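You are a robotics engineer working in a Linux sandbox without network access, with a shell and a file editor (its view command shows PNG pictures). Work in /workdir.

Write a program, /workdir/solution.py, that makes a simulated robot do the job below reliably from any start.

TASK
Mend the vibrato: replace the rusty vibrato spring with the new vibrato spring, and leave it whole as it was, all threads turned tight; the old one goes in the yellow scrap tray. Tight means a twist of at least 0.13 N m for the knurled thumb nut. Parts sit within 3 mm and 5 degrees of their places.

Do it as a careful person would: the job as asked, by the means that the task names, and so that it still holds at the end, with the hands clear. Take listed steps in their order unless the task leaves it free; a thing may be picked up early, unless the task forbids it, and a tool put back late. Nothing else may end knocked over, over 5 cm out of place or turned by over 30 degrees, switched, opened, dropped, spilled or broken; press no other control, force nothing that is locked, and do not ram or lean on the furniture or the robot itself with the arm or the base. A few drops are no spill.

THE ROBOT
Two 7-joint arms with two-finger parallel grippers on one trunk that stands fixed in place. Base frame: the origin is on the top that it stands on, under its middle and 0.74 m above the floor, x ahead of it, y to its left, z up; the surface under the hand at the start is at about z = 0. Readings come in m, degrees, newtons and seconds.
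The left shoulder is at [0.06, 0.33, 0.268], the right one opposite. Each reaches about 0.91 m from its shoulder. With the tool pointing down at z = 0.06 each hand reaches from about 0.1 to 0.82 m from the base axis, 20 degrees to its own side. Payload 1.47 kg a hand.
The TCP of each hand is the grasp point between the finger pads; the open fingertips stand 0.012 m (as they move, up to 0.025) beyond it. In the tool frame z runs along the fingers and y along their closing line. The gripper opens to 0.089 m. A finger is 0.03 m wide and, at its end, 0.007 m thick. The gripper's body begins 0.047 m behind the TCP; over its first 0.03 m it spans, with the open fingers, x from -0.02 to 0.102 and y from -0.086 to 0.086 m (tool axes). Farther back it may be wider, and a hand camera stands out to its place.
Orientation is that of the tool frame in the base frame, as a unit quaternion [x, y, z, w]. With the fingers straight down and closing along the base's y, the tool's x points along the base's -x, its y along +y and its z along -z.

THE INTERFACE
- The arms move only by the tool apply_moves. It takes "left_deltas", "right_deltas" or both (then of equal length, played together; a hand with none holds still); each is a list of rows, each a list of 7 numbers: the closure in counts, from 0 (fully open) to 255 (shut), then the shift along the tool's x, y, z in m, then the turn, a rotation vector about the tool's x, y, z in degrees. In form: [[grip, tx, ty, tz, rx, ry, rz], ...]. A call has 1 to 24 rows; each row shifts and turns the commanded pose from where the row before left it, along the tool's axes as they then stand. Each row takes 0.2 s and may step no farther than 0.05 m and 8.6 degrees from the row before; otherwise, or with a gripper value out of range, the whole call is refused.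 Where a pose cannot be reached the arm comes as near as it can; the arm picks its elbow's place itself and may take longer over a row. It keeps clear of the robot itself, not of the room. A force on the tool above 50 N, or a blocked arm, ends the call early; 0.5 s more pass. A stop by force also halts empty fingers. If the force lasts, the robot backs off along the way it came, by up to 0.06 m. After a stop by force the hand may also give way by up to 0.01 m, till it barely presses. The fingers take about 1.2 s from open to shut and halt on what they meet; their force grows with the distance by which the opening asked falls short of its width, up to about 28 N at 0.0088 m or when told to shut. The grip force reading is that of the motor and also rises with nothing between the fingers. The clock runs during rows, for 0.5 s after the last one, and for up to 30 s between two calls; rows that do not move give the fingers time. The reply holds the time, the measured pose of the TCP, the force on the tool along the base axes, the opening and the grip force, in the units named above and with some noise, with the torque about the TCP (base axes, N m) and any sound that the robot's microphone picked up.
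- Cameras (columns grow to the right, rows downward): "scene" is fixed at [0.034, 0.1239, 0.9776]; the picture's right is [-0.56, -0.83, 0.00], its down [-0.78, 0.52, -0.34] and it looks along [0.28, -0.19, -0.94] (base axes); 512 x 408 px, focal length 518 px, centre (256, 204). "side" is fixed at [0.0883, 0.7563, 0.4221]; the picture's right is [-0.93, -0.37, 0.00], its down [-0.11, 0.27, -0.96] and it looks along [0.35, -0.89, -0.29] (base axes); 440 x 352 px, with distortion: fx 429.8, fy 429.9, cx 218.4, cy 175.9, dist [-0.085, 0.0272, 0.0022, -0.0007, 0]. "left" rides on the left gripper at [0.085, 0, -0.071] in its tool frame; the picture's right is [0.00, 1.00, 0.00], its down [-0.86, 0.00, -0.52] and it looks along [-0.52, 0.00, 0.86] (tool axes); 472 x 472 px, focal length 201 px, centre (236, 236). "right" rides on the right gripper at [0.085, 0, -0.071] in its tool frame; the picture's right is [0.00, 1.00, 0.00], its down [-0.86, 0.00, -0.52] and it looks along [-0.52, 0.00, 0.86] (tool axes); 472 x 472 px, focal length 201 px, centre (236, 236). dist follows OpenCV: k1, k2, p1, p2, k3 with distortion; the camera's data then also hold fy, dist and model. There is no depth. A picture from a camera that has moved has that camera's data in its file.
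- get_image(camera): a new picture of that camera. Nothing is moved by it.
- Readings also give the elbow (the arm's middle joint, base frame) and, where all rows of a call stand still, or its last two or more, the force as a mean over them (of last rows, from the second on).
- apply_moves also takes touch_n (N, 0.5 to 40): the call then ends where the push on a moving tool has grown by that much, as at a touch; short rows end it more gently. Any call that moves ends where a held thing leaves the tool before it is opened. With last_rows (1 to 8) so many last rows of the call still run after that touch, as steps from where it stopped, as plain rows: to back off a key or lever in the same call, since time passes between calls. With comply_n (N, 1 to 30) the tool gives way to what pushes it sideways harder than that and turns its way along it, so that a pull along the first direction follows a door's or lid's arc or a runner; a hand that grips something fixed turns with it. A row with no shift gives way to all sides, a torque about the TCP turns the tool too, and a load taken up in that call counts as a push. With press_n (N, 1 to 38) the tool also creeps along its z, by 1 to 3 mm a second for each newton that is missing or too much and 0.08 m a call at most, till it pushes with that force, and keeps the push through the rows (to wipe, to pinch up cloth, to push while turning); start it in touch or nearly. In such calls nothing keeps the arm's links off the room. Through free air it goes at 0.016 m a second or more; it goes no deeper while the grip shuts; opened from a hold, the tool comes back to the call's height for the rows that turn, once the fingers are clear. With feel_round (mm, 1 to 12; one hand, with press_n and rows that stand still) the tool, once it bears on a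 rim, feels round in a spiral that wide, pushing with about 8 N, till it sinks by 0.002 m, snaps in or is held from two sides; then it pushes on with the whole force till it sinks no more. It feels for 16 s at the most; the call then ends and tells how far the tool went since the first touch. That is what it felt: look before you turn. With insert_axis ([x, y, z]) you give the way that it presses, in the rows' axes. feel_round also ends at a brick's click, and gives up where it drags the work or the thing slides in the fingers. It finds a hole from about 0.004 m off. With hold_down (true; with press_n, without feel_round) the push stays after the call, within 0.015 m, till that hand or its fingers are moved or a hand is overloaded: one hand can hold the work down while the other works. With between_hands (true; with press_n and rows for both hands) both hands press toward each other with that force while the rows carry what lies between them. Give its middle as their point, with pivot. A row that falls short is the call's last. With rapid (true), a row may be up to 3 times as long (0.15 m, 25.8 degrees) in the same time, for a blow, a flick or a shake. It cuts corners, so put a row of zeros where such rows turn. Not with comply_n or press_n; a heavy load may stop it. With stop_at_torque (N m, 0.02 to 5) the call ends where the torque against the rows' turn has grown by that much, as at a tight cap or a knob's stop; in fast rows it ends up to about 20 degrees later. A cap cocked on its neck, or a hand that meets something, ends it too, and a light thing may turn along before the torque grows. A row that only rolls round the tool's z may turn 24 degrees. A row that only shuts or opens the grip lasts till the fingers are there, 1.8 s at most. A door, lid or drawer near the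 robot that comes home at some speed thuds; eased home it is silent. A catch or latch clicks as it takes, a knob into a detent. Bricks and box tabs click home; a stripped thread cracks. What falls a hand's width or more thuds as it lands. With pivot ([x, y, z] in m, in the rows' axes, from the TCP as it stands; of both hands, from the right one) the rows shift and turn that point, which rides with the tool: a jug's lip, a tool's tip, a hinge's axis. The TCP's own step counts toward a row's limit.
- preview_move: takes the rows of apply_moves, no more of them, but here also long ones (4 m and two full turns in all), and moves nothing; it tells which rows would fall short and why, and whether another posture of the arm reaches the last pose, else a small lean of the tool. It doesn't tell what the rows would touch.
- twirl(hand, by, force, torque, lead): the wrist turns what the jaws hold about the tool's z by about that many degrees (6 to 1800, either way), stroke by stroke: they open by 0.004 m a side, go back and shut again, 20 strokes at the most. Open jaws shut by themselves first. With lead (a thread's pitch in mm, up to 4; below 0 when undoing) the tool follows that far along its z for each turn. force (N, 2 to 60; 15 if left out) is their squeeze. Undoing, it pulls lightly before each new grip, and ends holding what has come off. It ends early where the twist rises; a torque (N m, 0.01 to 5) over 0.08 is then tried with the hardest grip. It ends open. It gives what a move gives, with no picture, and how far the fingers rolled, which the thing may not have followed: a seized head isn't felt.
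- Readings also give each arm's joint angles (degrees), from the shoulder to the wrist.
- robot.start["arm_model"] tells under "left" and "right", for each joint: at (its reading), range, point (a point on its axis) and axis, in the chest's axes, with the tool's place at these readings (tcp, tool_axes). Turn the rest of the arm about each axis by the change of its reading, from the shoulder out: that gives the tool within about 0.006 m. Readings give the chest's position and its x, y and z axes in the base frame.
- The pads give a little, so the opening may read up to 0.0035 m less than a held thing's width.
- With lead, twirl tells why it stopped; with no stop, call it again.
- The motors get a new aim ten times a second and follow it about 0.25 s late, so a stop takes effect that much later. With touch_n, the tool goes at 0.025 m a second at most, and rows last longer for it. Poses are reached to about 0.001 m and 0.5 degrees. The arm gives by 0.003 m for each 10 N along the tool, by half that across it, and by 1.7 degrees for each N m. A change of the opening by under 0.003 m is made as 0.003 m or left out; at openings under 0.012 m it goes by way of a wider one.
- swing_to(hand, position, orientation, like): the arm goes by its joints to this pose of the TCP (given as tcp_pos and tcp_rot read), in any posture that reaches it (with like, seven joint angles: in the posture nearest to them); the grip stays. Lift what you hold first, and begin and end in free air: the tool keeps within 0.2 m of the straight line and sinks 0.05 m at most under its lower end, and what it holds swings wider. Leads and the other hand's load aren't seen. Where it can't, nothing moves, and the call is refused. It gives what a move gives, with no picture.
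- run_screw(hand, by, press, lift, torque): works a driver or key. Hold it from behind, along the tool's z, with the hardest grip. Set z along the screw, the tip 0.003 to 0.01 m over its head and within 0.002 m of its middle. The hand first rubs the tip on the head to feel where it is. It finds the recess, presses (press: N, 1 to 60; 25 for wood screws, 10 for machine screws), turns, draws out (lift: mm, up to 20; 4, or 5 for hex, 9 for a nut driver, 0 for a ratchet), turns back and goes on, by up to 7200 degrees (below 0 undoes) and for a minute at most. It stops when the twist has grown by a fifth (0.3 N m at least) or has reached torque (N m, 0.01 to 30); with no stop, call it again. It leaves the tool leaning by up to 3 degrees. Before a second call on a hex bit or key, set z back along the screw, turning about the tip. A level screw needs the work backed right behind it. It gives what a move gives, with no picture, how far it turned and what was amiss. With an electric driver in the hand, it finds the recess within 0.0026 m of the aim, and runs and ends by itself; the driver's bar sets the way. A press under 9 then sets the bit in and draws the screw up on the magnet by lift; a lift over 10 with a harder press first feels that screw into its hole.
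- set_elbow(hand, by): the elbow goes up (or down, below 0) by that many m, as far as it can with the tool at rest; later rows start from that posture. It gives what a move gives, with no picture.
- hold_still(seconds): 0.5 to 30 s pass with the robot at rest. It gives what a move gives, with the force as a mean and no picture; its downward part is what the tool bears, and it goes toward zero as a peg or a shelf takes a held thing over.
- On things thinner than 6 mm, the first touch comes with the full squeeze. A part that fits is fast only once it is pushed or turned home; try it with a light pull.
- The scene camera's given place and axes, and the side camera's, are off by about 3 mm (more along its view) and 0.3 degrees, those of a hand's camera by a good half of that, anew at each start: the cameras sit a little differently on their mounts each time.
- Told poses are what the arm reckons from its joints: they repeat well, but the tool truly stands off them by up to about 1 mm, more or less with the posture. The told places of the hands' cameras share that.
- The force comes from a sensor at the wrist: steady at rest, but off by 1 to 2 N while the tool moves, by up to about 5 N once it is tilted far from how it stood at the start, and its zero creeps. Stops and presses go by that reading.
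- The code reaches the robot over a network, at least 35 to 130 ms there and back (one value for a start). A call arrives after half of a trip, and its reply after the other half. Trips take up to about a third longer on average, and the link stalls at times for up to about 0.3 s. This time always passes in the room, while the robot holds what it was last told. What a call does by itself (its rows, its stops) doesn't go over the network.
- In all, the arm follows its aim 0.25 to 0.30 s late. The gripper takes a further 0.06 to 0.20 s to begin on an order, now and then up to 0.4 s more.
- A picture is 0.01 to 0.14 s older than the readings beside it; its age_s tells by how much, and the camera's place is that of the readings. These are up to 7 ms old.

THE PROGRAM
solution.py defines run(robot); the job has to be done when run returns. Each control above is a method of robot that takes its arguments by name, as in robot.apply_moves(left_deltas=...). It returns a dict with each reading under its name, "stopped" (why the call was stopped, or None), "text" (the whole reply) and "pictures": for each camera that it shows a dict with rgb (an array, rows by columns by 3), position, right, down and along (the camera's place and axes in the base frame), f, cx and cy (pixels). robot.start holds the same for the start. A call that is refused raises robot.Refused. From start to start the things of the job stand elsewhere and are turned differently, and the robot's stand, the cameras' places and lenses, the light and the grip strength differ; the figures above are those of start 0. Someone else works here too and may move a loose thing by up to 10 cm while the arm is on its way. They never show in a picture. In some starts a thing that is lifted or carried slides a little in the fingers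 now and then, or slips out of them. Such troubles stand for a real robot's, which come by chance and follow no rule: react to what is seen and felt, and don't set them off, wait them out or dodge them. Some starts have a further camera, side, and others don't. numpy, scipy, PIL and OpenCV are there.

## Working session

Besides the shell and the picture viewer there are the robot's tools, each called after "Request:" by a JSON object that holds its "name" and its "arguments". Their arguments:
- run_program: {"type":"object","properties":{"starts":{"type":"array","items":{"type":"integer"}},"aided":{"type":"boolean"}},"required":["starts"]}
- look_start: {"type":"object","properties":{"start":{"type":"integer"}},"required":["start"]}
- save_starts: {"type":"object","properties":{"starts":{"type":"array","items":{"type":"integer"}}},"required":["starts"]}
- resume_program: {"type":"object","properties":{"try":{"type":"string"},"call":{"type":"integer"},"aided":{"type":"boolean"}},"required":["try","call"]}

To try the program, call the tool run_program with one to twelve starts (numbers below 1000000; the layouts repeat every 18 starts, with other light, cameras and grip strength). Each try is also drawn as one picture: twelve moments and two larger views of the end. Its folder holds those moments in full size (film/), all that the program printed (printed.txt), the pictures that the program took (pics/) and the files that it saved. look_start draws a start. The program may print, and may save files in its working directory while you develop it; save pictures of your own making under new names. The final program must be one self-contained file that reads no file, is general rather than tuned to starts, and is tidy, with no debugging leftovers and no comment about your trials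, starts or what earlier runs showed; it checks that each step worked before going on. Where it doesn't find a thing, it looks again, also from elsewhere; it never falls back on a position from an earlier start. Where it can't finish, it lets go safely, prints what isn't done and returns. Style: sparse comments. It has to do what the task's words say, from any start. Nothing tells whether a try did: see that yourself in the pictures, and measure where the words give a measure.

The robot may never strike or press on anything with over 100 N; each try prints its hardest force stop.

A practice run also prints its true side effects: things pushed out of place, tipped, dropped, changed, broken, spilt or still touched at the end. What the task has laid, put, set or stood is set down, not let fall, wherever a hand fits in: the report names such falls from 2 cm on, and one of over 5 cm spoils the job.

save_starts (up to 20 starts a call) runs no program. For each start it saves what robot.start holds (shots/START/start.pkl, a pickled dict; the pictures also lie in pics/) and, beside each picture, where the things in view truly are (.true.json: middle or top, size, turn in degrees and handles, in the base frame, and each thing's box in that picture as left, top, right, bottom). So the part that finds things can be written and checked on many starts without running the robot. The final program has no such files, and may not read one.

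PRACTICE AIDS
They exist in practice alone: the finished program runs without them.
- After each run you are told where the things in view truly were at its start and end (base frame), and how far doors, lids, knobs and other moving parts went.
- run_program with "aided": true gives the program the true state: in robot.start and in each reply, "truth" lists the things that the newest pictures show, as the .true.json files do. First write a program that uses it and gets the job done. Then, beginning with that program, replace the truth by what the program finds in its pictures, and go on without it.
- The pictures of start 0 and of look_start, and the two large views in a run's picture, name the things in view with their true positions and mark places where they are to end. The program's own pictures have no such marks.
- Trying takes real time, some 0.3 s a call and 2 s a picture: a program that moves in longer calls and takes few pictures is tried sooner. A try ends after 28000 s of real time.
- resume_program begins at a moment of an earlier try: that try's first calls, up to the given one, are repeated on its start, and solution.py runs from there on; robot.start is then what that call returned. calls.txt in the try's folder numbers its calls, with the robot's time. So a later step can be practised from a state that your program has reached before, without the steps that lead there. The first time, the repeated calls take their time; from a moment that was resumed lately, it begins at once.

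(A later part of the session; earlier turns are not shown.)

View /workdir/v.png

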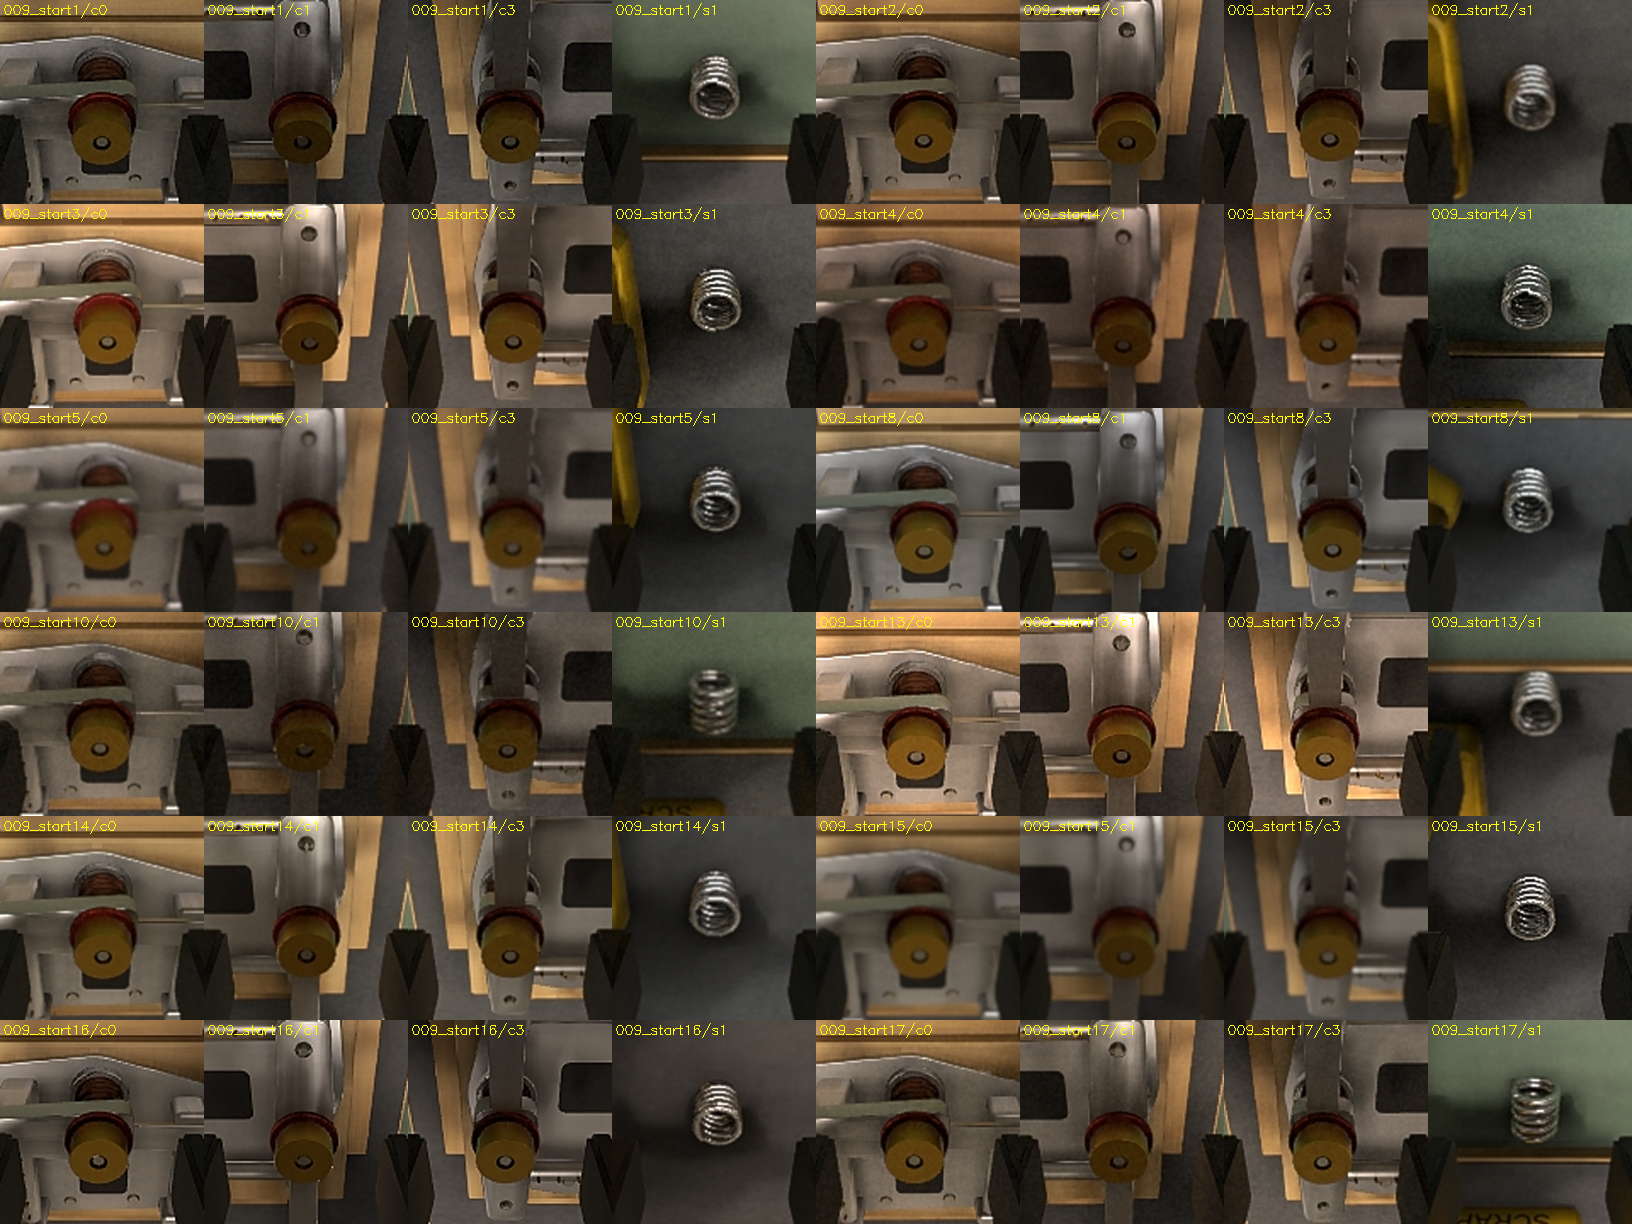

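```bash
cd /workdir && cat > dev/hand0.py <<'E'
import numpy as np, cv2, pickle
from scipy.spatial.transform import Rotation as Rot
np.set_printoptions(suppress=True,precision=4)
LOG=open('log.txt','w')
def log(*a): print(*a,file=LOG,flush=True)
def pose(yaw,tilt=0.): return Rot.from_euler('z',yaw,degrees=True)*Rot.from_euler('y',180-tilt,degrees=True)
def counts(w): return float(np.interp(w,[0,.008,.0188,.026,.03,.04,.054,.0888],[252,230,200,180,170,140,100,0]))
class Hand:
    def __init__(s,robot,name):
        s.r=robot;s.n=name;s.side=1 if name=='left' else -1;s.last=robot.start;s.g=0;s.k=0;s.sync()
    def get(s,k): return s.last[s.n+'_'+k]
    @property
    def p(s): return np.array(s.get('tcp_pos'))
    @property
    def R(s): return Rot.from_quat(s.get('tcp_rot'))
    def sync(s):
        s.cp,s.cR=s.p,s.R
        y=s.R.apply([0,1,0]);yaw=np.degrees(np.arctan2(-y[0],y[1]))
        s.yaw=yaw+360*round((s.side*(s.get('joint angles')[6]+130)-yaw)/360)
    def call(s,rows,**k):
        s.last=s.r.apply_moves(**{s.n+'_deltas':rows},**k);return s.last
    def go(s,p,yaw=None,tilt=0.,step=0.04,**k):
        p=np.array(p,float);yaw=s.yaw if yaw is None else yaw
        R=pose(yaw,tilt);turn=yaw-s.yaw
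        rest=(s.cR.inv()*Rot.from_euler('z',-turn,degrees=True)*R).as_rotvec()
        n=int(max(1,np.ceil(np.linalg.norm(p-s.cp)/step),np.ceil((abs(turn)+np.degrees(np.linalg.norm(rest)))/8.4)))
        Rs=[Rot.from_euler('z',turn*i/n,degrees=True)*s.cR*Rot.from_rotvec(rest*i/n) for i in range(n+1)]
        rows=[[s.g]+a.inv().apply((p-s.cp)/n).tolist()+(a.inv()*b).as_rotvec(degrees=True).tolist() for a,b in zip(Rs,Rs[1:])]
        s.cp,s.cR,s.yaw=p,R,yaw
        for i in range(0,n,24):
            s.call(rows[i:i+24],**k)
            if s.last['stopped']:s.sync();break
        else:
            s.cp=s.cp+0.3*(s.p-s.cp);s.cR=s.cR*Rot.from_rotvec(0.3*(s.cR.inv()*s.R).as_rotvec())
        s.say('go %s'%p)
        return s.last['stopped']
    def fine(s,p,yaw=None):
        s.go(p,yaw)
        for i in range(3):
            if np.abs(p-s.p).max()<0.0004:break
            s.cp=s.cp+0.5*(s.p-s.cp);s.go(p)
    def up(s,z,**k): return s.go([s.cp[0],s.cp[1],z],**k)
    def grip(s,w):
        s.g=255 if w<=0 else counts(w);s.call([[s.g,0,0,0,0,0,0]]);s.say('grip %s'%w)
    def say(s,t):
        ex=[l for l in s.last['text'].split('\n') if not l.startswith(('left_','right_','chest','time_s','left joints','right joints','stopped in','stops so far'))]
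        log(s.n[0],s.last['time_s'],t,'| p',s.p,'F',s.get('contact_force'),'op',s.get('opening'),s.get('finger_force'),'J',[int(j) for j in s.get('joint angles')],(s.last['stopped'] or '')[:90],ex or '')
    def pic(s,name,cam=None):
        cam=cam or s.n
        r=s.r.get_image(camera=cam);p=r['pictures'][cam]
        cv2.imwrite(name+'.png',p['rgb'][:,:,::-1]);pickle.dump((p,r.get('truth'),{k:v for k,v in r.items() if k!='pictures'}),open(name+'.pkl','wb'))
        s.T={t['name']:t for t in r.get('truth',[])}
        return p
    def where(s,name,pic):
        s.pic(pic);t=s.T.get(name)
        if t is None: log('  TRUTH',pic,name,'not seen');return None
        log('  TRUTH',pic,name,t['centre'],t['yaw'],t['tilt'],'in tool',np.round(s.R.inv().apply(np.array(t['centre'])-s.p)*1000,1));return np.array(t['centre'])
E
cat > dev/e5.py <<'E'
NUT,WAS,ARM,OLD,NEW,TRAY='knurled thumb nut','fibre washer','vibrato arm','rusty vibrato spring','new vibrato spring','yellow scrap tray'
def run(robot):
    L=Hand(robot,'left');R=Hand(robot,'right')
    T={t['name']:t for t in robot.start['truth']}
    S=np.array(T[NUT]['centre'])*[1,1,0]
    for H in (R,L):
        H.last=robot.swing_to(hand=H.n,position=[0.34,0.3*H.side,0.28],orientation=pose(90*H.side).as_quat().tolist(),like=[10,-45,0,135,0,88,-80]);H.sync();H.say('swing')
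    def V(x,y,z):return np.array([x,y,z])
    def touch(H,p,step=0.002):return H.go(p,step=step,touch_n=3)
    def held(H,name,pic,ref=None):
        c=H.where(name,pic)
        if H.get('opening')<0.015 or c is None or np.linalg.norm(c-H.p)>0.06:
            print('LOST',name,pic);H.up(H.p[2]+0.03);H.pic('lost');H.pic('lost_scene','scene');raise StopIteration
        return c
    def insert(H,name,p,z0,z1,tag):
        H.fine(p+V(0,0,z0));held(H,name,tag+'_pre');touch(H,p+V(0,0,z1-0.003))
        if H.p[2]>z1+0.0015:
            print('feel',name,H.p[2]-z1)
            H.call([[H.g,0,0,0,0,0,0]]*2,press_n=8,feel_round=4);H.sync();H.say('feel');log(H.last['text'][-400:])
        H.where(name,tag+'_in')
    try:
        L.g=counts(0.04);L.go(S+V(0,0,0.15),90);L.go(S+V(0,0,0.115));L.fine(S+V(0,0,0.1005))
        for i in range(3):
            L.last=robot.twirl(hand='left',by=-1500,force=20,lead=-1.0);L.sync();L.say('twirl')
            if 'come off' in (L.last['stopped'] or ''):break
        L.g=255;held(L,NUT,'n_off');L.up(0.125,step=0.01);held(L,NUT,'n_up')
        P=S+V(0.045,0.19,0)
        L.go(P+V(0,0,0.12),90);L.up(0.05);held(L,NUT,'n_low');touch(L,P+V(0,0,0.03));L.grip(0.036);L.up(0.06);L.where(NUT,'n_park');L.up(0.125)
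        L.go(S+V(0,0,0.125));w=L.where(WAS,'w_see');S=w*[1,1,0];L.fine(S+V(0,0,0.093));L.grip(0.016);held(L,WAS,'w_grip');L.up(0.12,step=0.01);held(L,WAS,'w_up')
        Q=S+V(-0.010,0.18,0)
        L.go(Q+V(0,0,0.12));L.up(0.07);held(L,WAS,'w_low');L.fine(Q+V(0,0,0.052));touch(L,Q+V(0,0,0.039));L.grip(0.038);L.up(0.065);L.where(WAS,'w_park');L.up(0.125)
        L.go(S+V(0,0,0.12));L.where(ARM,'a_see');L.fine(S+V(0,0,0.087));L.grip(0);held(L,ARM,'a_grip');L.up(0.12,step=0.005);held(L,ARM,'a_up')
        A=S+V(0.11,0.155,0)
        L.go(A+V(0,0,0.12));L.up(0.05);held(L,ARM,'a_low');touch(L,A+V(0,0,0.03));L.grip(0.038);L.up(0.065);L.where(ARM,'a_park');L.up(0.15);L.go([0.36,0.3,0.22])
        R.g=counts(0.034);R.go(S+V(0,0,0.16),-90);R.go(S+V(0,0,0.115));o=R.where(OLD,'o_see');R.fine(o*[1,1,0]+V(0,0,0.072));R.grip(0);held(R,OLD,'o_grip');R.up(0.13,step=0.01);held(R,OLD,'o_up')
        R.pic('scene1','scene');t=np.array(R.T[TRAY]['centre'])*[1,1,0] if TRAY in R.T else np.array(T[TRAY]['centre'])*[1,1,0]
        R.go(t+V(0,0,0.13));t=R.where(TRAY,'t_see')*[1,1,0];R.go(t+V(0,0,0.07));held(R,OLD,'o_low');touch(R,t+V(0,0,0.04));R.grip(0.034);R.up(0.1);R.where(OLD,'o_park');R.up(0.2)
        R.pic('scene2','scene');n=np.array(R.T.get(NEW,T[NEW])['centre'])
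        R.go(n*[1,1,0]+V(0,0,0.15));n=R.where(NEW,'s_far');R.go(n+V(0,0,0.06));n=R.where(NEW,'s_see')
        if R.T[NEW]['tilt']>20:print('lying');return
        R.fine(n+V(0,0,0.023));R.grip(0);held(R,NEW,'s_grip');R.up(0.13);held(R,NEW,'s_up');R.go(S+V(0,0,0.13));held(R,NEW,'s_over');R.up(0.1,step=0.01)
        insert(R,NEW,S,0.085,0.072,'s');R.grip(0.034);R.up(0.12);R.where(NEW,'s_done');R.up(0.16);R.go([0.34,-0.3,0.25])
        L.go(A+V(0,0,0.15));a=L.where(ARM,'a2_far');A=a*[1,1,0]-V(0,0.043,0);L.go(A+V(0,0,0.065));L.where(ARM,'a2_see');L.fine(A+V(0,0,0.038));L.grip(0);held(L,ARM,'a2_grip');L.up(0.125);L.go(S+V(0,0,0.125));held(L,ARM,'a2_over')
        insert(L,ARM,S,0.113,0.087,'a2');L.grip(0.038);L.up(0.125);L.where(ARM,'a2_done')
        L.go(Q+V(0,0,0.125));Q=L.where(WAS,'w2_far')*[1,1,0];L.go(Q+V(0,0,0.065));L.where(WAS,'w2_see');L.fine(Q+V(0,0,0.042));L.grip(0.016);held(L,WAS,'w2_grip');L.up(0.125);L.go(S+V(0,0,0.125));held(L,WAS,'w2_over')
        insert(L,WAS,S,0.11,0.093,'w2');L.grip(0.038);L.up(0.125);L.where(WAS,'w2_done')
        L.go(P+V(0,0,0.125));P=L.where(NUT,'n2_far')*[1,1,0];L.go(P+V(0,0,0.065));L.where(NUT,'n2_see');L.fine(P+V(0,0,0.039));L.grip(0);held(L,NUT,'n2_grip');L.up(0.13);L.go(S+V(0,0,0.13));held(L,NUT,'n2_over')
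        insert(L,NUT,S,0.116,0.107,'n2')
        for i in range(3):
            L.last=robot.twirl(hand='left',by=1500,force=20,lead=1.0,torque=0.2);L.sync();L.say('twirl');L.where(NUT,'n3_%d'%i)
            if L.last['stopped']:break
        print(L.last['stopped']);L.g=counts(0.04);L.up(0.12);L.pic('end');L.up(0.2)
    except StopIteration: pass
E
cat dev/hand0.py dev/e5.py > solution.py
```

```text
(no output)
```

Request:
{"name": "run_program", "arguments": {"starts": [1,2,3,4,5,6,7,8,9,11,14,16], "aided": true}}

```text
start 1: the program ran to its end; ended at 196 s after 21 calls; force stops 0; side effects: none; picture: runs/010_start1/film.png
truly, at the start (base frame, m): new vibrato spring middle [0.126, -0.115, 0.013], turned -8.0 degrees; vibrato arm middle [0.232, 0.073, 0.066], turned -90.0 degrees; fibre washer middle [0.232, 0.03, 0.072], turned -90.0 degrees; knurled thumb nut middle [0.232, 0.03, 0.079], turned -90.0 degrees; rusty vibrato spring middle [0.232, 0.03, 0.048], turned -90.0 degrees; scrap tray top [0.253, -0.205, 0.016], turned -90.0 degrees; vibrato leaflet middle [0.568, 0.077, 0.133], turned -89.0 degrees; yellow scrap tray middle [0.253, -0.205, 0.024], turned -90.0 degrees; vibrato tailpiece middle [0.268, 0.03, 0.048], turned -90.0 degrees; grey work board middle [0.283, 0.04, 0.012], turned -90.0 degrees
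truly, at the end (base frame, m): new vibrato spring middle [0.126, -0.115, 0.013], turned -8.0 degrees; vibrato arm middle [0.231, 0.074, 0.066], turned -90.0 degrees; fibre washer middle [0.231, 0.031, 0.073], turned -90.0 degrees; knurled thumb nut middle [0.273, 0.202, 0.018], turned 112.0 degrees; rusty vibrato spring middle [0.231, 0.031, 0.049], turned -90.0 degrees; scrap tray top [0.253, -0.205, 0.016], turned -90.0 degrees; grey work board middle [0.283, 0.04, 0.012], turned -90.0 degrees; vibrato tailpiece middle [0.267, 0.031, 0.048], turned -90.0 degrees; yellow scrap tray middle [0.253, -0.205, 0.024], turned -90.0 degrees; vibrato leaflet middle [0.568, 0.077, 0.133], turned -89.0 degrees; polishing cloth middle [0.146, -0.53, 0.018], its own corners [[0.08, -0.466, 0.001], [0.052, -0.546, 0.023], [0.202, -0.526, 0.001], [0.171, -0.424, 0.001]], 25% lying open
LOST knurled thumb nut n_low

start 2: the program ran to its end; ended at 182 s after 18 calls; force stops 1, the hardest at 50 N; side effects: vb arm is still touched; picture: runs/010_start2/film.png
truly, at the start (base frame, m): new vibrato spring middle [0.296, -0.081, 0.025], turned -116.0 degrees; vibrato arm middle [0.282, 0.123, 0.066], turned -90.0 degrees; fibre washer middle [0.282, 0.08, 0.072], turned -90.0 degrees; knurled thumb nut middle [0.282, 0.08, 0.079], turned -90.0 degrees; rusty vibrato spring middle [0.282, 0.08, 0.048], turned -90.0 degrees; scrap tray top [0.303, -0.155, 0.016], turned -90.0 degrees; vibrato leaflet middle [0.623, 0.118, 0.133], turned -91.0 degrees; yellow scrap tray middle [0.303, -0.155, 0.024], turned -90.0 degrees; vibrato tailpiece middle [0.318, 0.08, 0.048], turned -90.0 degrees; grey work board middle [0.333, 0.09, 0.012], turned -90.0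 degrees
truly, at the end (base frame, m): new vibrato spring middle [0.296, -0.081, 0.025], turned -116.0 degrees; vibrato arm middle [0.28, 0.124, 0.066], turned -88.0 degrees; fibre washer middle [0.282, 0.081, 0.073], turned -89.0 degrees; knurled thumb nut middle [0.324, 0.26, 0.022], turned 70.0 degrees; rusty vibrato spring middle [0.281, 0.08, 0.049], turned -90.0 degrees; scrap tray top [0.303, -0.155, 0.016], turned -90.0 degrees; vibrato tailpiece middle [0.318, 0.081, 0.048], turned -90.0 degrees; grey work board middle [0.333, 0.09, 0.012], turned -90.0 degrees; yellow scrap tray middle [0.303, -0.155, 0.024], turned -90.0 degrees; vibrato leaflet middle [0.623, 0.118, 0.133], turned -91.0 degrees; polishing cloth middle [0.196, -0.48, 0.018], its own corners [[0.13, -0.416, 0.001], [0.102, -0.496, 0.023], [0.252, -0.476, 0.001], [0.221, -0.374, 0.001]], 25% lying open
LOST knurled thumb nut n_low

start 3: the program ran to its end; ended at 187 s after 19 calls; force stops 0; side effects: none; picture: runs/010_start3/film.png
truly, at the start (base frame, m): new vibrato spring middle [0.236, -0.175, 0.025], turned 178.0 degrees; vibrato arm middle [0.232, 0.023, 0.066], turned -90.0 degrees; fibre washer middle [0.232, -0.02, 0.072], turned -90.0 degrees; knurled thumb nut middle [0.232, -0.02, 0.079], turned -90.0 degrees; rusty vibrato spring middle [0.232, -0.02, 0.048], turned -90.0 degrees; scrap tray top [0.253, -0.255, 0.016], turned -90.0 degrees; vibrato leaflet middle [0.555, 0.027, 0.133], turned -90.0 degrees; yellow scrap tray middle [0.253, -0.255, 0.024], turned -90.0 degrees; vibrato tailpiece middle [0.268, -0.02, 0.048], turned -90.0 degrees; grey work board middle [0.283, -0.01, 0.012], turned -90.0 degrees
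truly, at the end (base frame, m): new vibrato spring middle [0.236, -0.175, 0.025], turned 178.0 degrees; vibrato arm middle [0.231, 0.024, 0.066], turned -90.0 degrees; fibre washer middle [0.231, -0.02, 0.073], turned -89.0 degrees; knurled thumb nut middle [0.272, 0.149, 0.018], turned 114.0 degrees; rusty vibrato spring middle [0.232, -0.02, 0.049], turned -90.0 degrees; scrap tray top [0.253, -0.255, 0.016], turned -90.0 degrees; grey work board middle [0.283, -0.01, 0.012], turned -90.0 degrees; vibrato tailpiece middle [0.268, -0.02, 0.048], turned -90.0 degrees; yellow scrap tray middle [0.253, -0.255, 0.024], turned -90.0 degrees; vibrato leaflet middle [0.555, 0.027, 0.133], turned -90.0 degrees; polishing cloth middle [0.146, -0.58, 0.018], its own corners [[0.08, -0.516, 0.001], [0.052, -0.596, 0.023], [0.202, -0.576, 0.001], [0.171, -0.474, 0.001]], 25% lying open
LOST knurled thumb nut n_low

start 4: the program ran to its end; ended at 318 s after 143 calls; force stops 0; side effects: none; picture: runs/010_start4/film.png
truly, at the start (base frame, m): new vibrato spring middle [0.086, -0.164, 0.013], turned -6.0 degrees; vibrato arm middle [0.182, 0.073, 0.066], turned -90.0 degrees; fibre washer middle [0.182, 0.03, 0.072], turned -90.0 degrees; knurled thumb nut middle [0.182, 0.03, 0.079], turned -90.0 degrees; rusty vibrato spring middle [0.182, 0.03, 0.048], turned -90.0 degrees; scrap tray top [0.203, -0.205, 0.016], turned -90.0 degrees; vibrato leaflet middle [0.521, -0.041, 0.133], turned -91.0 degrees; vibrato tailpiece middle [0.218, 0.03, 0.048], turned -90.0 degrees; grey work board middle [0.233, 0.04, 0.012], turned -90.0 degrees; yellow scrap tray middle [0.203, -0.205, 0.024], turned -90.0 degrees
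truly, at the end (base frame, m): new vibrato spring middle [0.182, 0.029, 0.049], turned -12.0 degrees; vibrato arm middle [0.182, 0.073, 0.066], turned -90.0 degrees; fibre washer middle [0.172, 0.211, 0.022], turned -92.0 degrees; knurled thumb nut middle [0.226, 0.219, 0.018], turned 90.0 degrees; rusty vibrato spring middle [0.204, -0.205, 0.029], turned -90.0 degrees; scrap tray top [0.203, -0.205, 0.016], turned -90.0 degrees; vibrato tailpiece middle [0.218, 0.03, 0.048], turned -90.0 degrees; grey work board middle [0.233, 0.04, 0.012], turned -90.0 degrees; yellow scrap tray middle [0.203, -0.205, 0.024], turned -90.0 degrees; vibrato leaflet middle [0.521, -0.041, 0.133], turned -91.0 degrees; polishing cloth middle [0.096, -0.53, 0.018], its own corners [[0.03, -0.466, 0.001], [0.002, -0.546, 0.023], [0.152, -0.526, 0.001], [0.121, -0.424, 0.001]], 25% lying open
feel new vibrato spring 0.006400000000000003
LOST fibre washer w2_over

start 5: the program ran to its end; ended at 521 s after 168 calls; force stops 0; side effects: none; picture: runs/010_start5/film.png
truly, at the start (base frame, m): new vibrato spring middle [0.336, -0.076, 0.025], turned 45.0 degrees; vibrato arm middle [0.282, 0.123, 0.066], turned -90.0 degrees; fibre washer middle [0.282, 0.08, 0.072], turned -90.0 degrees; knurled thumb nut middle [0.282, 0.08, 0.079], turned -90.0 degrees; rusty vibrato spring middle [0.282, 0.08, 0.048], turned -90.0 degrees; scrap tray top [0.303, -0.155, 0.016], turned -90.0 degrees; vibrato leaflet middle [0.609, 0.093, 0.133], turned -86.0 degrees; vibrato tailpiece middle [0.318, 0.08, 0.048], turned -90.0 degrees; grey work board middle [0.333, 0.09, 0.012], turned -90.0 degrees; yellow scrap tray middle [0.303, -0.155, 0.024], turned -90.0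 degrees
truly, at the end (base frame, m): new vibrato spring middle [0.281, 0.081, 0.048], turned 44.0 degrees; vibrato arm middle [0.282, 0.124, 0.066], turned -92.0 degrees; fibre washer middle [0.28, 0.081, 0.072], turned 164.0 degrees; knurled thumb nut middle [0.28, 0.081, 0.079], turned -122.0 degrees; rusty vibrato spring middle [0.302, -0.154, 0.029], turned -90.0 degrees; scrap tray top [0.301, -0.155, 0.016], turned -90.0 degrees; vibrato tailpiece middle [0.316, 0.081, 0.048], turned -90.0 degrees; grey work board middle [0.331, 0.091, 0.012], turned -90.0 degrees; yellow scrap tray middle [0.301, -0.155, 0.024], turned -90.0 degrees; polishing cloth middle [0.196, -0.48, 0.018], its own corners [[0.13, -0.416, 0.001], [0.101, -0.496, 0.023], [0.252, -0.476, 0.001], [0.221, -0.374, 0.001]], 25% lying open; vibrato leaflet middle [0.609, 0.093, 0.133], turned -86.0 degrees
feel vibrato arm 0.008900000000000005
feel fibre washer 0.0131
feel knurled thumb nut 0.004100000000000006
the twist at the wrist rose to the torque asked for

start 6: the program ran to its end; ended at 315 s after 149 calls; force stops 0; side effects: none; picture: runs/010_start6/film.png
truly, at the start (base frame, m): new vibrato spring middle [0.21, -0.14, 0.013], turned 62.0 degrees; vibrato arm middle [0.282, 0.073, 0.066], turned -90.0 degrees; fibre washer middle [0.282, 0.03, 0.072], turned -90.0 degrees; knurled thumb nut middle [0.282, 0.03, 0.079], turned -90.0 degrees; rusty vibrato spring middle [0.282, 0.03, 0.048], turned -90.0 degrees; scrap tray top [0.303, -0.205, 0.016], turned -90.0 degrees; yellow scrap tray middle [0.303, -0.205, 0.024], turned -90.0 degrees; vibrato tailpiece middle [0.318, 0.03, 0.048], turned -90.0 degrees; vibrato leaflet middle [0.605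, 0.07, 0.133], turned -94.0 degrees; grey work board middle [0.333, 0.04, 0.012], turned -90.0 degrees
truly, at the end (base frame, m): new vibrato spring middle [0.277, 0.03, 0.049], turned 71.0 degrees; vibrato arm middle [0.276, 0.073, 0.066], turned -89.0 degrees; fibre washer middle [0.25, 0.222, 0.014], turned -84.0 degrees; knurled thumb nut middle [0.319, 0.221, 0.018], turned 90.0 degrees; rusty vibrato spring middle [0.302, -0.205, 0.029], turned -89.0 degrees; scrap tray top [0.302, -0.205, 0.016], turned -89.0 degrees; vibrato tailpiece middle [0.313, 0.031, 0.048], turned -89.0 degrees; grey work board middle [0.328, 0.041, 0.012], turned -89.0 degrees; yellow scrap tray middle [0.302, -0.205, 0.024], turned -89.0 degrees; vibrato leaflet middle [0.605, 0.07, 0.133], turned -94.0 degrees; polishing cloth middle [0.196, -0.53, 0.018], its own corners [[0.13, -0.466, 0.001], [0.102, -0.546, 0.023], [0.252, -0.526, 0.001], [0.221, -0.424, 0.001]], 25% lying open
LOST fibre washer w2_over

start 7: the program ran to its end; ended at 551 s after 180 calls; force stops 0; side effects: none; picture: runs/010_start7/film.png
truly, at the start (base frame, m): new vibrato spring middle [0.178, -0.085, 0.013], turned -14.0 degrees; vibrato arm middle [0.282, 0.123, 0.066], turned -90.0 degrees; fibre washer middle [0.282, 0.08, 0.072], turned -90.0 degrees; knurled thumb nut middle [0.282, 0.08, 0.079], turned -90.0 degrees; rusty vibrato spring middle [0.282, 0.08, 0.048], turned -90.0 degrees; scrap tray top [0.303, -0.155, 0.016], turned -90.0 degrees; vibrato tailpiece middle [0.318, 0.08, 0.048], turned -90.0 degrees; vibrato leaflet middle [0.608, 0.081, 0.133], turned -85.0 degrees; grey work board middle [0.333, 0.09, 0.012], turned -90.0 degrees; yellow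 scrap tray middle [0.303, -0.155, 0.024], turned -90.0 degrees
truly, at the end (base frame, m): new vibrato spring middle [0.282, 0.079, 0.048], turned -13.0 degrees; vibrato arm middle [0.283, 0.123, 0.066], turned -91.0 degrees; fibre washer middle [0.282, 0.08, 0.072], turned -96.0 degrees; knurled thumb nut middle [0.282, 0.08, 0.079], turned 36.0 degrees; rusty vibrato spring middle [0.304, -0.156, 0.029], turned -90.0 degrees; scrap tray top [0.303, -0.155, 0.016], turned -90.0 degrees; vibrato tailpiece middle [0.318, 0.079, 0.048], turned -91.0 degrees; grey work board middle [0.333, 0.089, 0.012], turned -90.0 degrees; yellow scrap tray middle [0.303, -0.155, 0.024], turned -90.0 degrees; polishing cloth middle [0.196, -0.48, 0.018], its own corners [[0.13, -0.416, 0.001], [0.101, -0.496, 0.023], [0.252, -0.476, 0.001], [0.221, -0.374, 0.001]], 25% lying open; vibrato leaflet middle [0.608, 0.081, 0.133], turned -85.0 degrees
feel new vibrato spring 0.004200000000000009
feel vibrato arm 0.014700000000000005
feel fibre washer 0.012700000000000003
feel knurled thumb nut 0.004100000000000006
the twist at the wrist rose to the torque asked for

start 8: the program ran to its end; ended at 489 s after 179 calls; force stops 0; side effects: none; picture: runs/010_start8/film.png
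truly, at the start (base frame, m): new vibrato spring middle [0.259, -0.066, 0.025], turned -64.0 degrees; vibrato arm middle [0.282, 0.123, 0.066], turned -90.0 degrees; fibre washer middle [0.282, 0.08, 0.072], turned -90.0 degrees; knurled thumb nut middle [0.282, 0.08, 0.079], turned -90.0 degrees; rusty vibrato spring middle [0.282, 0.08, 0.048], turned -90.0 degrees; scrap tray top [0.264, -0.16, 0.016], turned -37.0 degrees; vibrato leaflet middle [0.615, -0.026, 0.133], turned -88.0 degrees; yellow scrap tray middle [0.264, -0.16, 0.024], turned -37.0 degrees; vibrato tailpiece middle [0.318, 0.08, 0.048], turned -90.0 degrees; grey work board middle [0.333, 0.09, 0.012], turned -90.0 degrees
truly, at the end (base frame, m): new vibrato spring middle [0.283, 0.08, 0.048], turned -65.0 degrees; vibrato arm middle [0.283, 0.123, 0.066], turned -91.0 degrees; fibre washer middle [0.283, 0.08, 0.072], turned -91.0 degrees; knurled thumb nut middle [0.282, 0.08, 0.079], turned 73.0 degrees; rusty vibrato spring middle [0.265, -0.161, 0.029], turned -90.0 degrees; scrap tray top [0.264, -0.16, 0.016], turned -37.0 degrees; vibrato tailpiece middle [0.318, 0.08, 0.048], turned -91.0 degrees; grey work board middle [0.333, 0.09, 0.012], turned -90.0 degrees; yellow scrap tray middle [0.264, -0.16, 0.024], turned -37.0 degrees; polishing cloth middle [0.196, -0.48, 0.018], its own corners [[0.13, -0.416, 0.001], [0.102, -0.496, 0.023], [0.252, -0.476, 0.001], [0.221, -0.374, 0.001]], 25% lying open; vibrato leaflet middle [0.615, -0.026, 0.133], turned -88.0 degrees
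feel vibrato arm 0.021400000000000002
the twist at the wrist rose to the torque asked for

start 9: the program ran to its end; ended at 193 s after 21 calls; force stops 0; side effects: none; picture: runs/010_start9/film.png
truly, at the start (base frame, m): new vibrato spring middle [0.202, -0.096, 0.013], turned 15.0 degrees; vibrato arm middle [0.282, 0.123, 0.066], turned -90.0 degrees; fibre washer middle [0.282, 0.08, 0.072], turned -90.0 degrees; knurled thumb nut middle [0.282, 0.08, 0.079], turned -90.0 degrees; rusty vibrato spring middle [0.282, 0.08, 0.048], turned -90.0 degrees; scrap tray top [0.315, -0.151, 0.016], turned -77.0 degrees; vibrato leaflet middle [0.609, 0.009, 0.133], turned -95.0 degrees; yellow scrap tray middle [0.315, -0.151, 0.024], turned -77.0 degrees; vibrato tailpiece middle [0.318, 0.08, 0.048], turned -90.0 degrees; grey work board middle [0.333, 0.09, 0.012], turned -90.0 degrees
truly, at the end (base frame, m): new vibrato spring middle [0.202, -0.096, 0.013], turned 15.0 degrees; vibrato arm middle [0.281, 0.124, 0.066], turned -90.0 degrees; fibre washer middle [0.282, 0.08, 0.073], turned -90.0 degrees; knurled thumb nut middle [0.324, 0.263, 0.018], turned 98.0 degrees; rusty vibrato spring middle [0.282, 0.081, 0.049], turned -90.0 degrees; scrap tray top [0.315, -0.151, 0.016], turned -77.0 degrees; grey work board middle [0.333, 0.09, 0.012], turned -90.0 degrees; vibrato tailpiece middle [0.317, 0.081, 0.048], turned -90.0 degrees; yellow scrap tray middle [0.315, -0.151, 0.024], turned -77.0 degrees; polishing cloth middle [0.196, -0.48, 0.018], its own corners [[0.13, -0.416, 0.001], [0.101, -0.496, 0.023], [0.252, -0.476, 0.001], [0.221, -0.374, 0.001]], 25% lying open; vibrato leaflet middle [0.609, 0.009, 0.133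], turned -95.0 degrees
LOST knurled thumb nut n_low

start 11: the program ran to its end; ended at 498 s after 165 calls; force stops 0; side effects: none; picture: runs/010_start11/film.png
truly, at the start (base frame, m): new vibrato spring middle [0.211, -0.093, 0.013], turned -34.0 degrees; vibrato arm middle [0.282, 0.123, 0.066], turned -90.0 degrees; fibre washer middle [0.282, 0.08, 0.072], turned -90.0 degrees; knurled thumb nut middle [0.282, 0.08, 0.079], turned -90.0 degrees; rusty vibrato spring middle [0.282, 0.08, 0.048], turned -90.0 degrees; scrap tray top [0.303, -0.155, 0.016], turned -90.0 degrees; vibrato leaflet middle [0.602, 0.119, 0.133], turned -81.0 degrees; yellow scrap tray middle [0.303, -0.155, 0.024], turned -90.0 degrees; vibrato tailpiece middle [0.318, 0.08, 0.048], turned -90.0 degrees; grey work board middle [0.333, 0.09, 0.012], turned -90.0 degrees
truly, at the end (base frame, m): new vibrato spring middle [0.282, 0.081, 0.048], turned -35.0 degrees; vibrato arm middle [0.283, 0.124, 0.066], turned -91.0 degrees; fibre washer middle [0.282, 0.081, 0.072], turned -86.0 degrees; knurled thumb nut middle [0.282, 0.08, 0.079], turned 74.0 degrees; rusty vibrato spring middle [0.304, -0.155, 0.029], turned -90.0 degrees; scrap tray top [0.303, -0.155, 0.016], turned -90.0 degrees; vibrato tailpiece middle [0.318, 0.08, 0.048], turned -91.0 degrees; grey work board middle [0.333, 0.09, 0.012], turned -90.0 degrees; yellow scrap tray middle [0.303, -0.155, 0.024], turned -90.0 degrees; polishing cloth middle [0.196, -0.48, 0.018], its own corners [[0.13, -0.416, 0.001], [0.102, -0.496, 0.023], [0.252, -0.476, 0.001], [0.221, -0.374, 0.001]], 25% lying open; vibrato leaflet middle [0.602, 0.119, 0.133], turned -81.0 degrees
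the twist at the wrist rose to the torque asked for

start 14: the program ran to its end; ended at 526 s after 171 calls; force stops 0; side effects: none; picture: runs/010_start14/film.png
truly, at the start (base frame, m): new vibrato spring middle [0.334, -0.171, 0.025], turned 41.0 degrees; vibrato arm middle [0.282, 0.023, 0.066], turned -90.0 degrees; fibre washer middle [0.282, -0.02, 0.072], turned -90.0 degrees; knurled thumb nut middle [0.282, -0.02, 0.079], turned -90.0 degrees; rusty vibrato spring middle [0.282, -0.02, 0.048], turned -90.0 degrees; scrap tray top [0.303, -0.255, 0.016], turned -90.0 degrees; yellow scrap tray middle [0.303, -0.255, 0.024], turned -90.0 degrees; vibrato tailpiece middle [0.318, -0.02, 0.048], turned -90.0 degrees; vibrato leaflet middle [0.615, 0.024, 0.133], turned -91.0 degrees; grey work board middle [0.333, -0.01, 0.012], turned -90.0 degrees; polishing cloth middle [0.196, -0.58, 0.018], its own corners [[0.13, -0.516, 0.001], [0.102, -0.596, 0.023], [0.252, -0.576, 0.001], [0.221, -0.474, 0.001]], 25% lying open
truly, at the end (base frame, m): new vibrato spring middle [0.282, -0.019, 0.048], turned 41.0 degrees; vibrato arm middle [0.281, 0.024, 0.066], turned -90.0 degrees; fibre washer middle [0.282, -0.019, 0.072], turned -84.0 degrees; knurled thumb nut middle [0.281, -0.02, 0.079], turned -105.0 degrees; rusty vibrato spring middle [0.304, -0.254, 0.029], turned -90.0 degrees; scrap tray top [0.303, -0.254, 0.016], turned -90.0 degrees; vibrato tailpiece middle [0.317, -0.02, 0.048], turned -90.0 degrees; grey work board middle [0.333, -0.009, 0.012], turned -90.0 degrees; yellow scrap tray middle [0.303, -0.254, 0.024], turned -90.0 degrees; vibrato leaflet middle [0.615, 0.024, 0.133], turned -91.0 degrees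; polishing cloth middle [0.196, -0.58, 0.018], its own corners [[0.13, -0.516, 0.001], [0.102, -0.596, 0.023], [0.252, -0.576, 0.001], [0.221, -0.474, 0.001]], 25% lying open
feel vibrato arm 0.02220000000000001
feel knurled thumb nut 0.0023999999999999994
the twist at the wrist rose to the torque asked for

start 16: the program ran to its end; ended at 485 s after 165 calls; force stops 0; side effects: none; picture: runs/010_start16/film.png
truly, at the start (base frame, m): new vibrato spring middle [0.347, -0.078, 0.025], turned 136.0 degrees; vibrato arm middle [0.282, 0.123, 0.066], turned -90.0 degrees; fibre washer middle [0.282, 0.08, 0.072], turned -90.0 degrees; knurled thumb nut middle [0.282, 0.08, 0.079], turned -90.0 degrees; rusty vibrato spring middle [0.282, 0.08, 0.048], turned -90.0 degrees; scrap tray top [0.235, -0.153, 0.016], turned 153.0 degrees; vibrato leaflet middle [0.619, 0.096, 0.133], turned -87.0 degrees; vibrato tailpiece middle [0.318, 0.08, 0.048], turned -90.0 degrees; grey work board middle [0.333, 0.09, 0.012], turned -90.0 degrees; yellow scrap tray middle [0.235, -0.153, 0.024], turned 153.0 degrees
truly, at the end (base frame, m): new vibrato spring middle [0.282, 0.08, 0.048], turned 135.0 degrees; vibrato arm middle [0.282, 0.123, 0.066], turned -90.0 degrees; fibre washer middle [0.282, 0.08, 0.072], turned -90.0 degrees; knurled thumb nut middle [0.282, 0.08, 0.079], turned 76.0 degrees; rusty vibrato spring middle [0.235, -0.152, 0.029], turned -90.0 degrees; scrap tray top [0.235, -0.153, 0.016], turned 153.0 degrees; vibrato tailpiece middle [0.318, 0.08, 0.048], turned -90.0 degrees; grey work board middle [0.333, 0.09, 0.012], turned -90.0 degrees; yellow scrap tray middle [0.235, -0.153, 0.024], turned 153.0 degrees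; polishing cloth middle [0.196, -0.48, 0.018], its own corners [[0.13, -0.416, 0.001], [0.101, -0.496, 0.023], [0.252, -0.476, 0.001], [0.221, -0.374, 0.001]], 25% lying open; vibrato leaflet middle [0.619, 0.096, 0.133], turned -87.0 degrees
feel vibrato arm 0.0228
feel knurled thumb nut 0.002799999999999997
the twist at the wrist rose to the torque asked for
```

```bash
cd /workdir/runs; for s in 1 2; do echo == $s; sed -n '6,30p' 010_start$s/log.txt | cut -c1-250; done; for s in 4 6; do echo == $s; tail -12 010_start$s/log.txt | cut -c1-230; done
```

```text
== 1
l 9.0 go [0.232  0.03   0.1005] | p [0.2317 0.0298 0.1013] F [0.3, -0.1, 0.0] op 0.04 0.1 J [35, -12, 25, 152, 9, 39, -36]  
l 9.8 go [0.232  0.03   0.1005] | p [0.2329 0.0298 0.1004] F [-0.1, -0.4, 0.3] op 0.04 0.0 J [34, -12, 25, 152, 8, 39, -36]  
l 10.6 go [0.232  0.03   0.1005] | p [0.2321 0.0299 0.1004] F [0.0, -0.3, 0.0] op 0.04 0.0 J [35, -12, 25, 152, 8, 39, -36]  
l 83.0 twirl | p [0.2313 0.0311 0.1023] F [0.3, 0.2, -0.3] op 0.0318 0.0 J [-3, -25, 65, 150, 33, 46, 175]  ['fingers rolled: -951.0', 'strokes: 7']
l 155.1 twirl | p [0.2322 0.0305 0.1046] F [0.5, 0.0, -0.4] op 0.0318 0.1 J [-2, -25, 63, 150, 32, 46, 175]  ['fingers rolled: -900.0', 'strokes: 6']
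l 185.6 twirl | p [0.2311 0.031  0.1098] F [0.6, -0.3, -0.4] op 0.0207 27.5 J [-5, -30, 66, 150, 38, 49, 172] it has come off its thread and is still held ['fingers rolled: -360.0', 'strokes: 3', 'stopped: it has come off its thread and is still held
  TRUTH n_off knurled thumb nut [0.231, 0.031, 0.09] -39.0 0 in tool [ 0.2  0.1 19.8]
l 186.7 go [0.2311 0.031  0.125 ] | p [0.2305 0.0315 0.1257] F [0.1, 0.0, -0.3] op 0.0207 27.9 J [-6, -35, 65, 148, 40, 55, 170]  
  TRUTH n_up knurled thumb nut [0.231, 0.031, 0.106] -39.0 1 in tool [-0.7 -0.1 19.7]
l 193.4 go [0.277 0.22  0.12 ] | p [0.2767 0.2166 0.1198] F [0.2, -0.4, -0.4] op 0.0 21.0 J [31, -38, -4, 169, -3, 49, -55] stopped in row 4 (left hand): the held thing left the tool; the commanded pose is now the  ['heard: thud']
l 194.5 go [0.2767 0.2166 0.05  ] | p [0.276  0.2173 0.0505] F [0.3, -0.3, -0.1] op 0.0 21.7 J [31, -23, -5, 173, -4, 29, -55]  
  TRUTH n_low knurled thumb nut [0.273, 0.202, 0.018] 112.0 0 in tool [15.1  4.1 32.5]
l 195.4 go [0.2765 0.2168 0.0805] | p [0.2766 0.2168 0.0805] F [0.1, -0.3, -0.4] op 0.0 21.9 J [31, -31, -4, 172, -4, 38, -55]  
== 2
l 8.7 go [0.282  0.08   0.1005] | p [0.2817 0.0802 0.1007] F [0.2, 0.2, 0.0] op 0.0399 0.1 J [32, -14, 16, 154, 6, 39, -46]  
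l 73.5 twirl | p [0.2812 0.0809 0.103 ] F [0.2, 0.0, 0.0] op 0.0318 0.2 J [-6, -23, 56, 153, 29, 44, 175]  ['fingers rolled: -960.0', 'strokes: 6']
l 145.1 twirl | p [0.2817 0.081  0.1049] F [0.3, 0.4, 0.3] op 0.0318 0.0 J [-6, -24, 56, 153, 30, 45, 175]  ['fingers rolled: -900.0', 'strokes: 6']
l 174.9 twirl | p [0.2815 0.081  0.1104] F [0.2, 0.1, -0.1] op 0.0206 27.7 J [-10, -29, 60, 152, 35, 48, 172] it has come off its thread and is still held ['fingers rolled: -360.0', 'strokes: 3', 'stopped: it has come off its thread and is still held
  TRUTH n_off knurled thumb nut [0.282, 0.081, 0.09] -30.0 1 in tool [-0.4  0.4 20.4]
l 175.9 go [0.2815 0.081  0.125 ] | p [0.2817 0.0811 0.1259] F [0.3, 0.3, -0.2] op 0.0206 27.7 J [-12, -33, 60, 150, 36, 53, 170]  
  TRUTH n_up knurled thumb nut [0.282, 0.081, 0.105] -30.0 1 in tool [-0.3  0.  20.9]
l 179.4 go [0.327 0.27  0.12 ] | p [0.3016 0.1644 0.1221] F [0.1, 0.3, 0.0] op 0.0 21.4 J [6, -29, 29, 160, 19, 47, 64] stopped in row 13 (left hand): the held thing left the tool; the commanded pose is now the 
l 180.6 go [0.3016 0.1644 0.05  ] | p [0.3032 0.1642 0.0551] F [3.1, -1.4, 0.6] op 0.0053 0.1 J [3, -14, 34, 163, 17, 30, 66] stopped in row 2 (left hand): the force on the tool passed its limit at 50 N (the readings 
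  TRUTH n_low knurled thumb nut [0.324, 0.26, 0.022] 70.0 90 in tool [ 82.6 -53.   32.7]
l 181.5 go [0.3032 0.1642 0.0851] | p [0.301  0.1648 0.0841] F [1.4, -0.1, 0.0] op 0.0 20.9 J [5, -22, 31, 162, 19, 38, 65]  
== 4
l 309.3 go [0.172 0.211 0.065] | p [0.1718 0.2119 0.0648] F [-0.1, -1.0, 0.0] op 0.0374 0.1 J [93, -114, -78, 181, -77, 114, 4]  
  TRUTH w2_see fibre washer [0.172, 0.211, 0.022] -92.0 0 in tool [ 1.  -0.4 42.8]
l 310.2 go [0.172 0.211 0.042] | p [0.1728 0.2113 0.0619] F [0.0, -0.8, 0.0] op 0.0374 0.1 J [93, -115, -80, 181, -79, 115, 5]  ['left hand out of reach, approached as far as the arm can: row 1 (row 1: joint 2, 4 at its end (1 is 
l 310.9 go [0.172 0.211 0.042] | p [0.1738 0.2101 0.0565] F [0.0, -0.4, 0.2] op 0.0374 0.0 J [92, -115, -83, 181, -82, 115, 4]  ['left hand out of reach, approached as far as the arm can: row 1 (row 1: joint 2, 4 at its end (1 is 
l 311.7 go [0.172 0.211 0.042] | p [0.1735 0.2101 0.0556] F [0.1, -0.5, 0.0] op 0.0374 0.2 J [92, -115, -83, 181, -82, 115, 4]  ['left hand out of reach, approached as far as the arm can: row 1 (row 1: joint 2, 4 at its end (1 is 
l 312.5 go [0.172 0.211 0.042] | p [0.1733 0.2102 0.0543] F [0.3, -0.7, 0.0] op 0.0374 0.0 J [91, -115, -84, 181, -83, 115, 4]  ['left hand out of reach, approached as far as the arm can: row 1 (row 1: joint 2, 4 at its end (1 is 
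l 313.7 grip 0.016 | p [0.1733 0.2102 0.0542] F [0.2, -0.6, -0.2] op 0.0164 0.0 J [91, -115, -84, 181, -83, 115, 4]  
  TRUTH w2_grip fibre washer [0.172, 0.211, 0.022] -92.0 0 in tool [-0.7  1.2 32.2]
l 314.8 go [0.1724 0.2108 0.125 ] | p [0.1741 0.2091 0.1341] F [-0.1, -0.3, 0.1] op 0.0164 0.1 J [104, -102, -51, 172, -52, 106, 9]  
l 316.5 go [0.182 0.03  0.125] | p [0.1831 0.0283 0.1299] F [0.4, -0.5, 0.1] op 0.0164 0.2 J [148, -72, -70, 147, -64, 85, 28]  
  TRUTH w2_over fibre washer [0.172, 0.211, 0.022] -92.0 0 in tool [-181.8    9.5  109.5]
l 317.5 go [0.1823 0.0295 0.1599] | p [0.1829 0.0288 0.1643] F [0.0, -0.9, 0.1] op 0.0164 0.1 J [148, -71, -65, 145, -59, 88, 27]  
== 6
l 306.1 go [0.259 0.22  0.065] | p [0.2585 0.2191 0.0649] F [0.1, 0.8, 0.2] op 0.0374 0.1 J [26, -32, 3, 176, 3, 36, -62]  
  TRUTH w2_see fibre washer [0.259, 0.22, 0.018] -91.0 19 in tool [-0.9 -0.5 46.9]
l 307.1 go [0.259 0.22  0.042] | p [0.2598 0.2197 0.0428] F [1.9, 0.5, 1.8] op 0.0381 1.4 J [26, -25, 3, 177, 2, 27, -62]  
l 307.9 go [0.259 0.22  0.042] | p [0.2597 0.2196 0.0425] F [2.2, 0.5, 3.4] op 0.0381 1.6 J [26, -25, 3, 177, 2, 27, -62]  
l 308.8 go [0.259 0.22  0.042] | p [0.2597 0.2197 0.0425] F [3.1, -1.1, 1.7] op 0.0381 1.9 J [26, -25, 3, 177, 2, 27, -62]  
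l 309.6 go [0.259 0.22  0.042] | p [0.2594 0.2196 0.0424] F [2.9, 0.7, 5.5] op 0.0385 2.0 J [26, -25, 3, 177, 2, 27, -62]  
l 311.1 grip 0.016 | p [0.2622 0.2183 0.0449] F [6.7, -0.6, 5.9] op 0.0175 3.6 J [26, -25, 3, 177, 2, 27, -62]  
  TRUTH w2_grip fibre washer [0.254, 0.221, 0.018] -84.0 19 in tool [-2.8  8.6 26.8]
l 312.4 go [0.2591 0.2199 0.125 ] | p [0.2578 0.2202 0.1232] F [0.2, 0.3, 0.0] op 0.0164 0.1 J [26, -45, 2, 171, 2, 53, -62]  
l 314.1 go [0.281 0.031 0.125] | p [0.2793 0.0307 0.1229] F [0.1, 0.4, -0.5] op 0.0164 0.2 J [34, -9, 19, 145, 4, 44, -40]  
  TRUTH w2_over fibre washer [0.25, 0.222, 0.014] -84.0 0 in tool [-190.8   28.5  109.9]
l 315.0 go [0.2805 0.0309 0.1529] | p [0.2805 0.0311 0.1524] F [-0.2, 0.3, -0.2] op 0.0164 0.0 J [34, -13, 18, 143, 5, 49, -41]  
```

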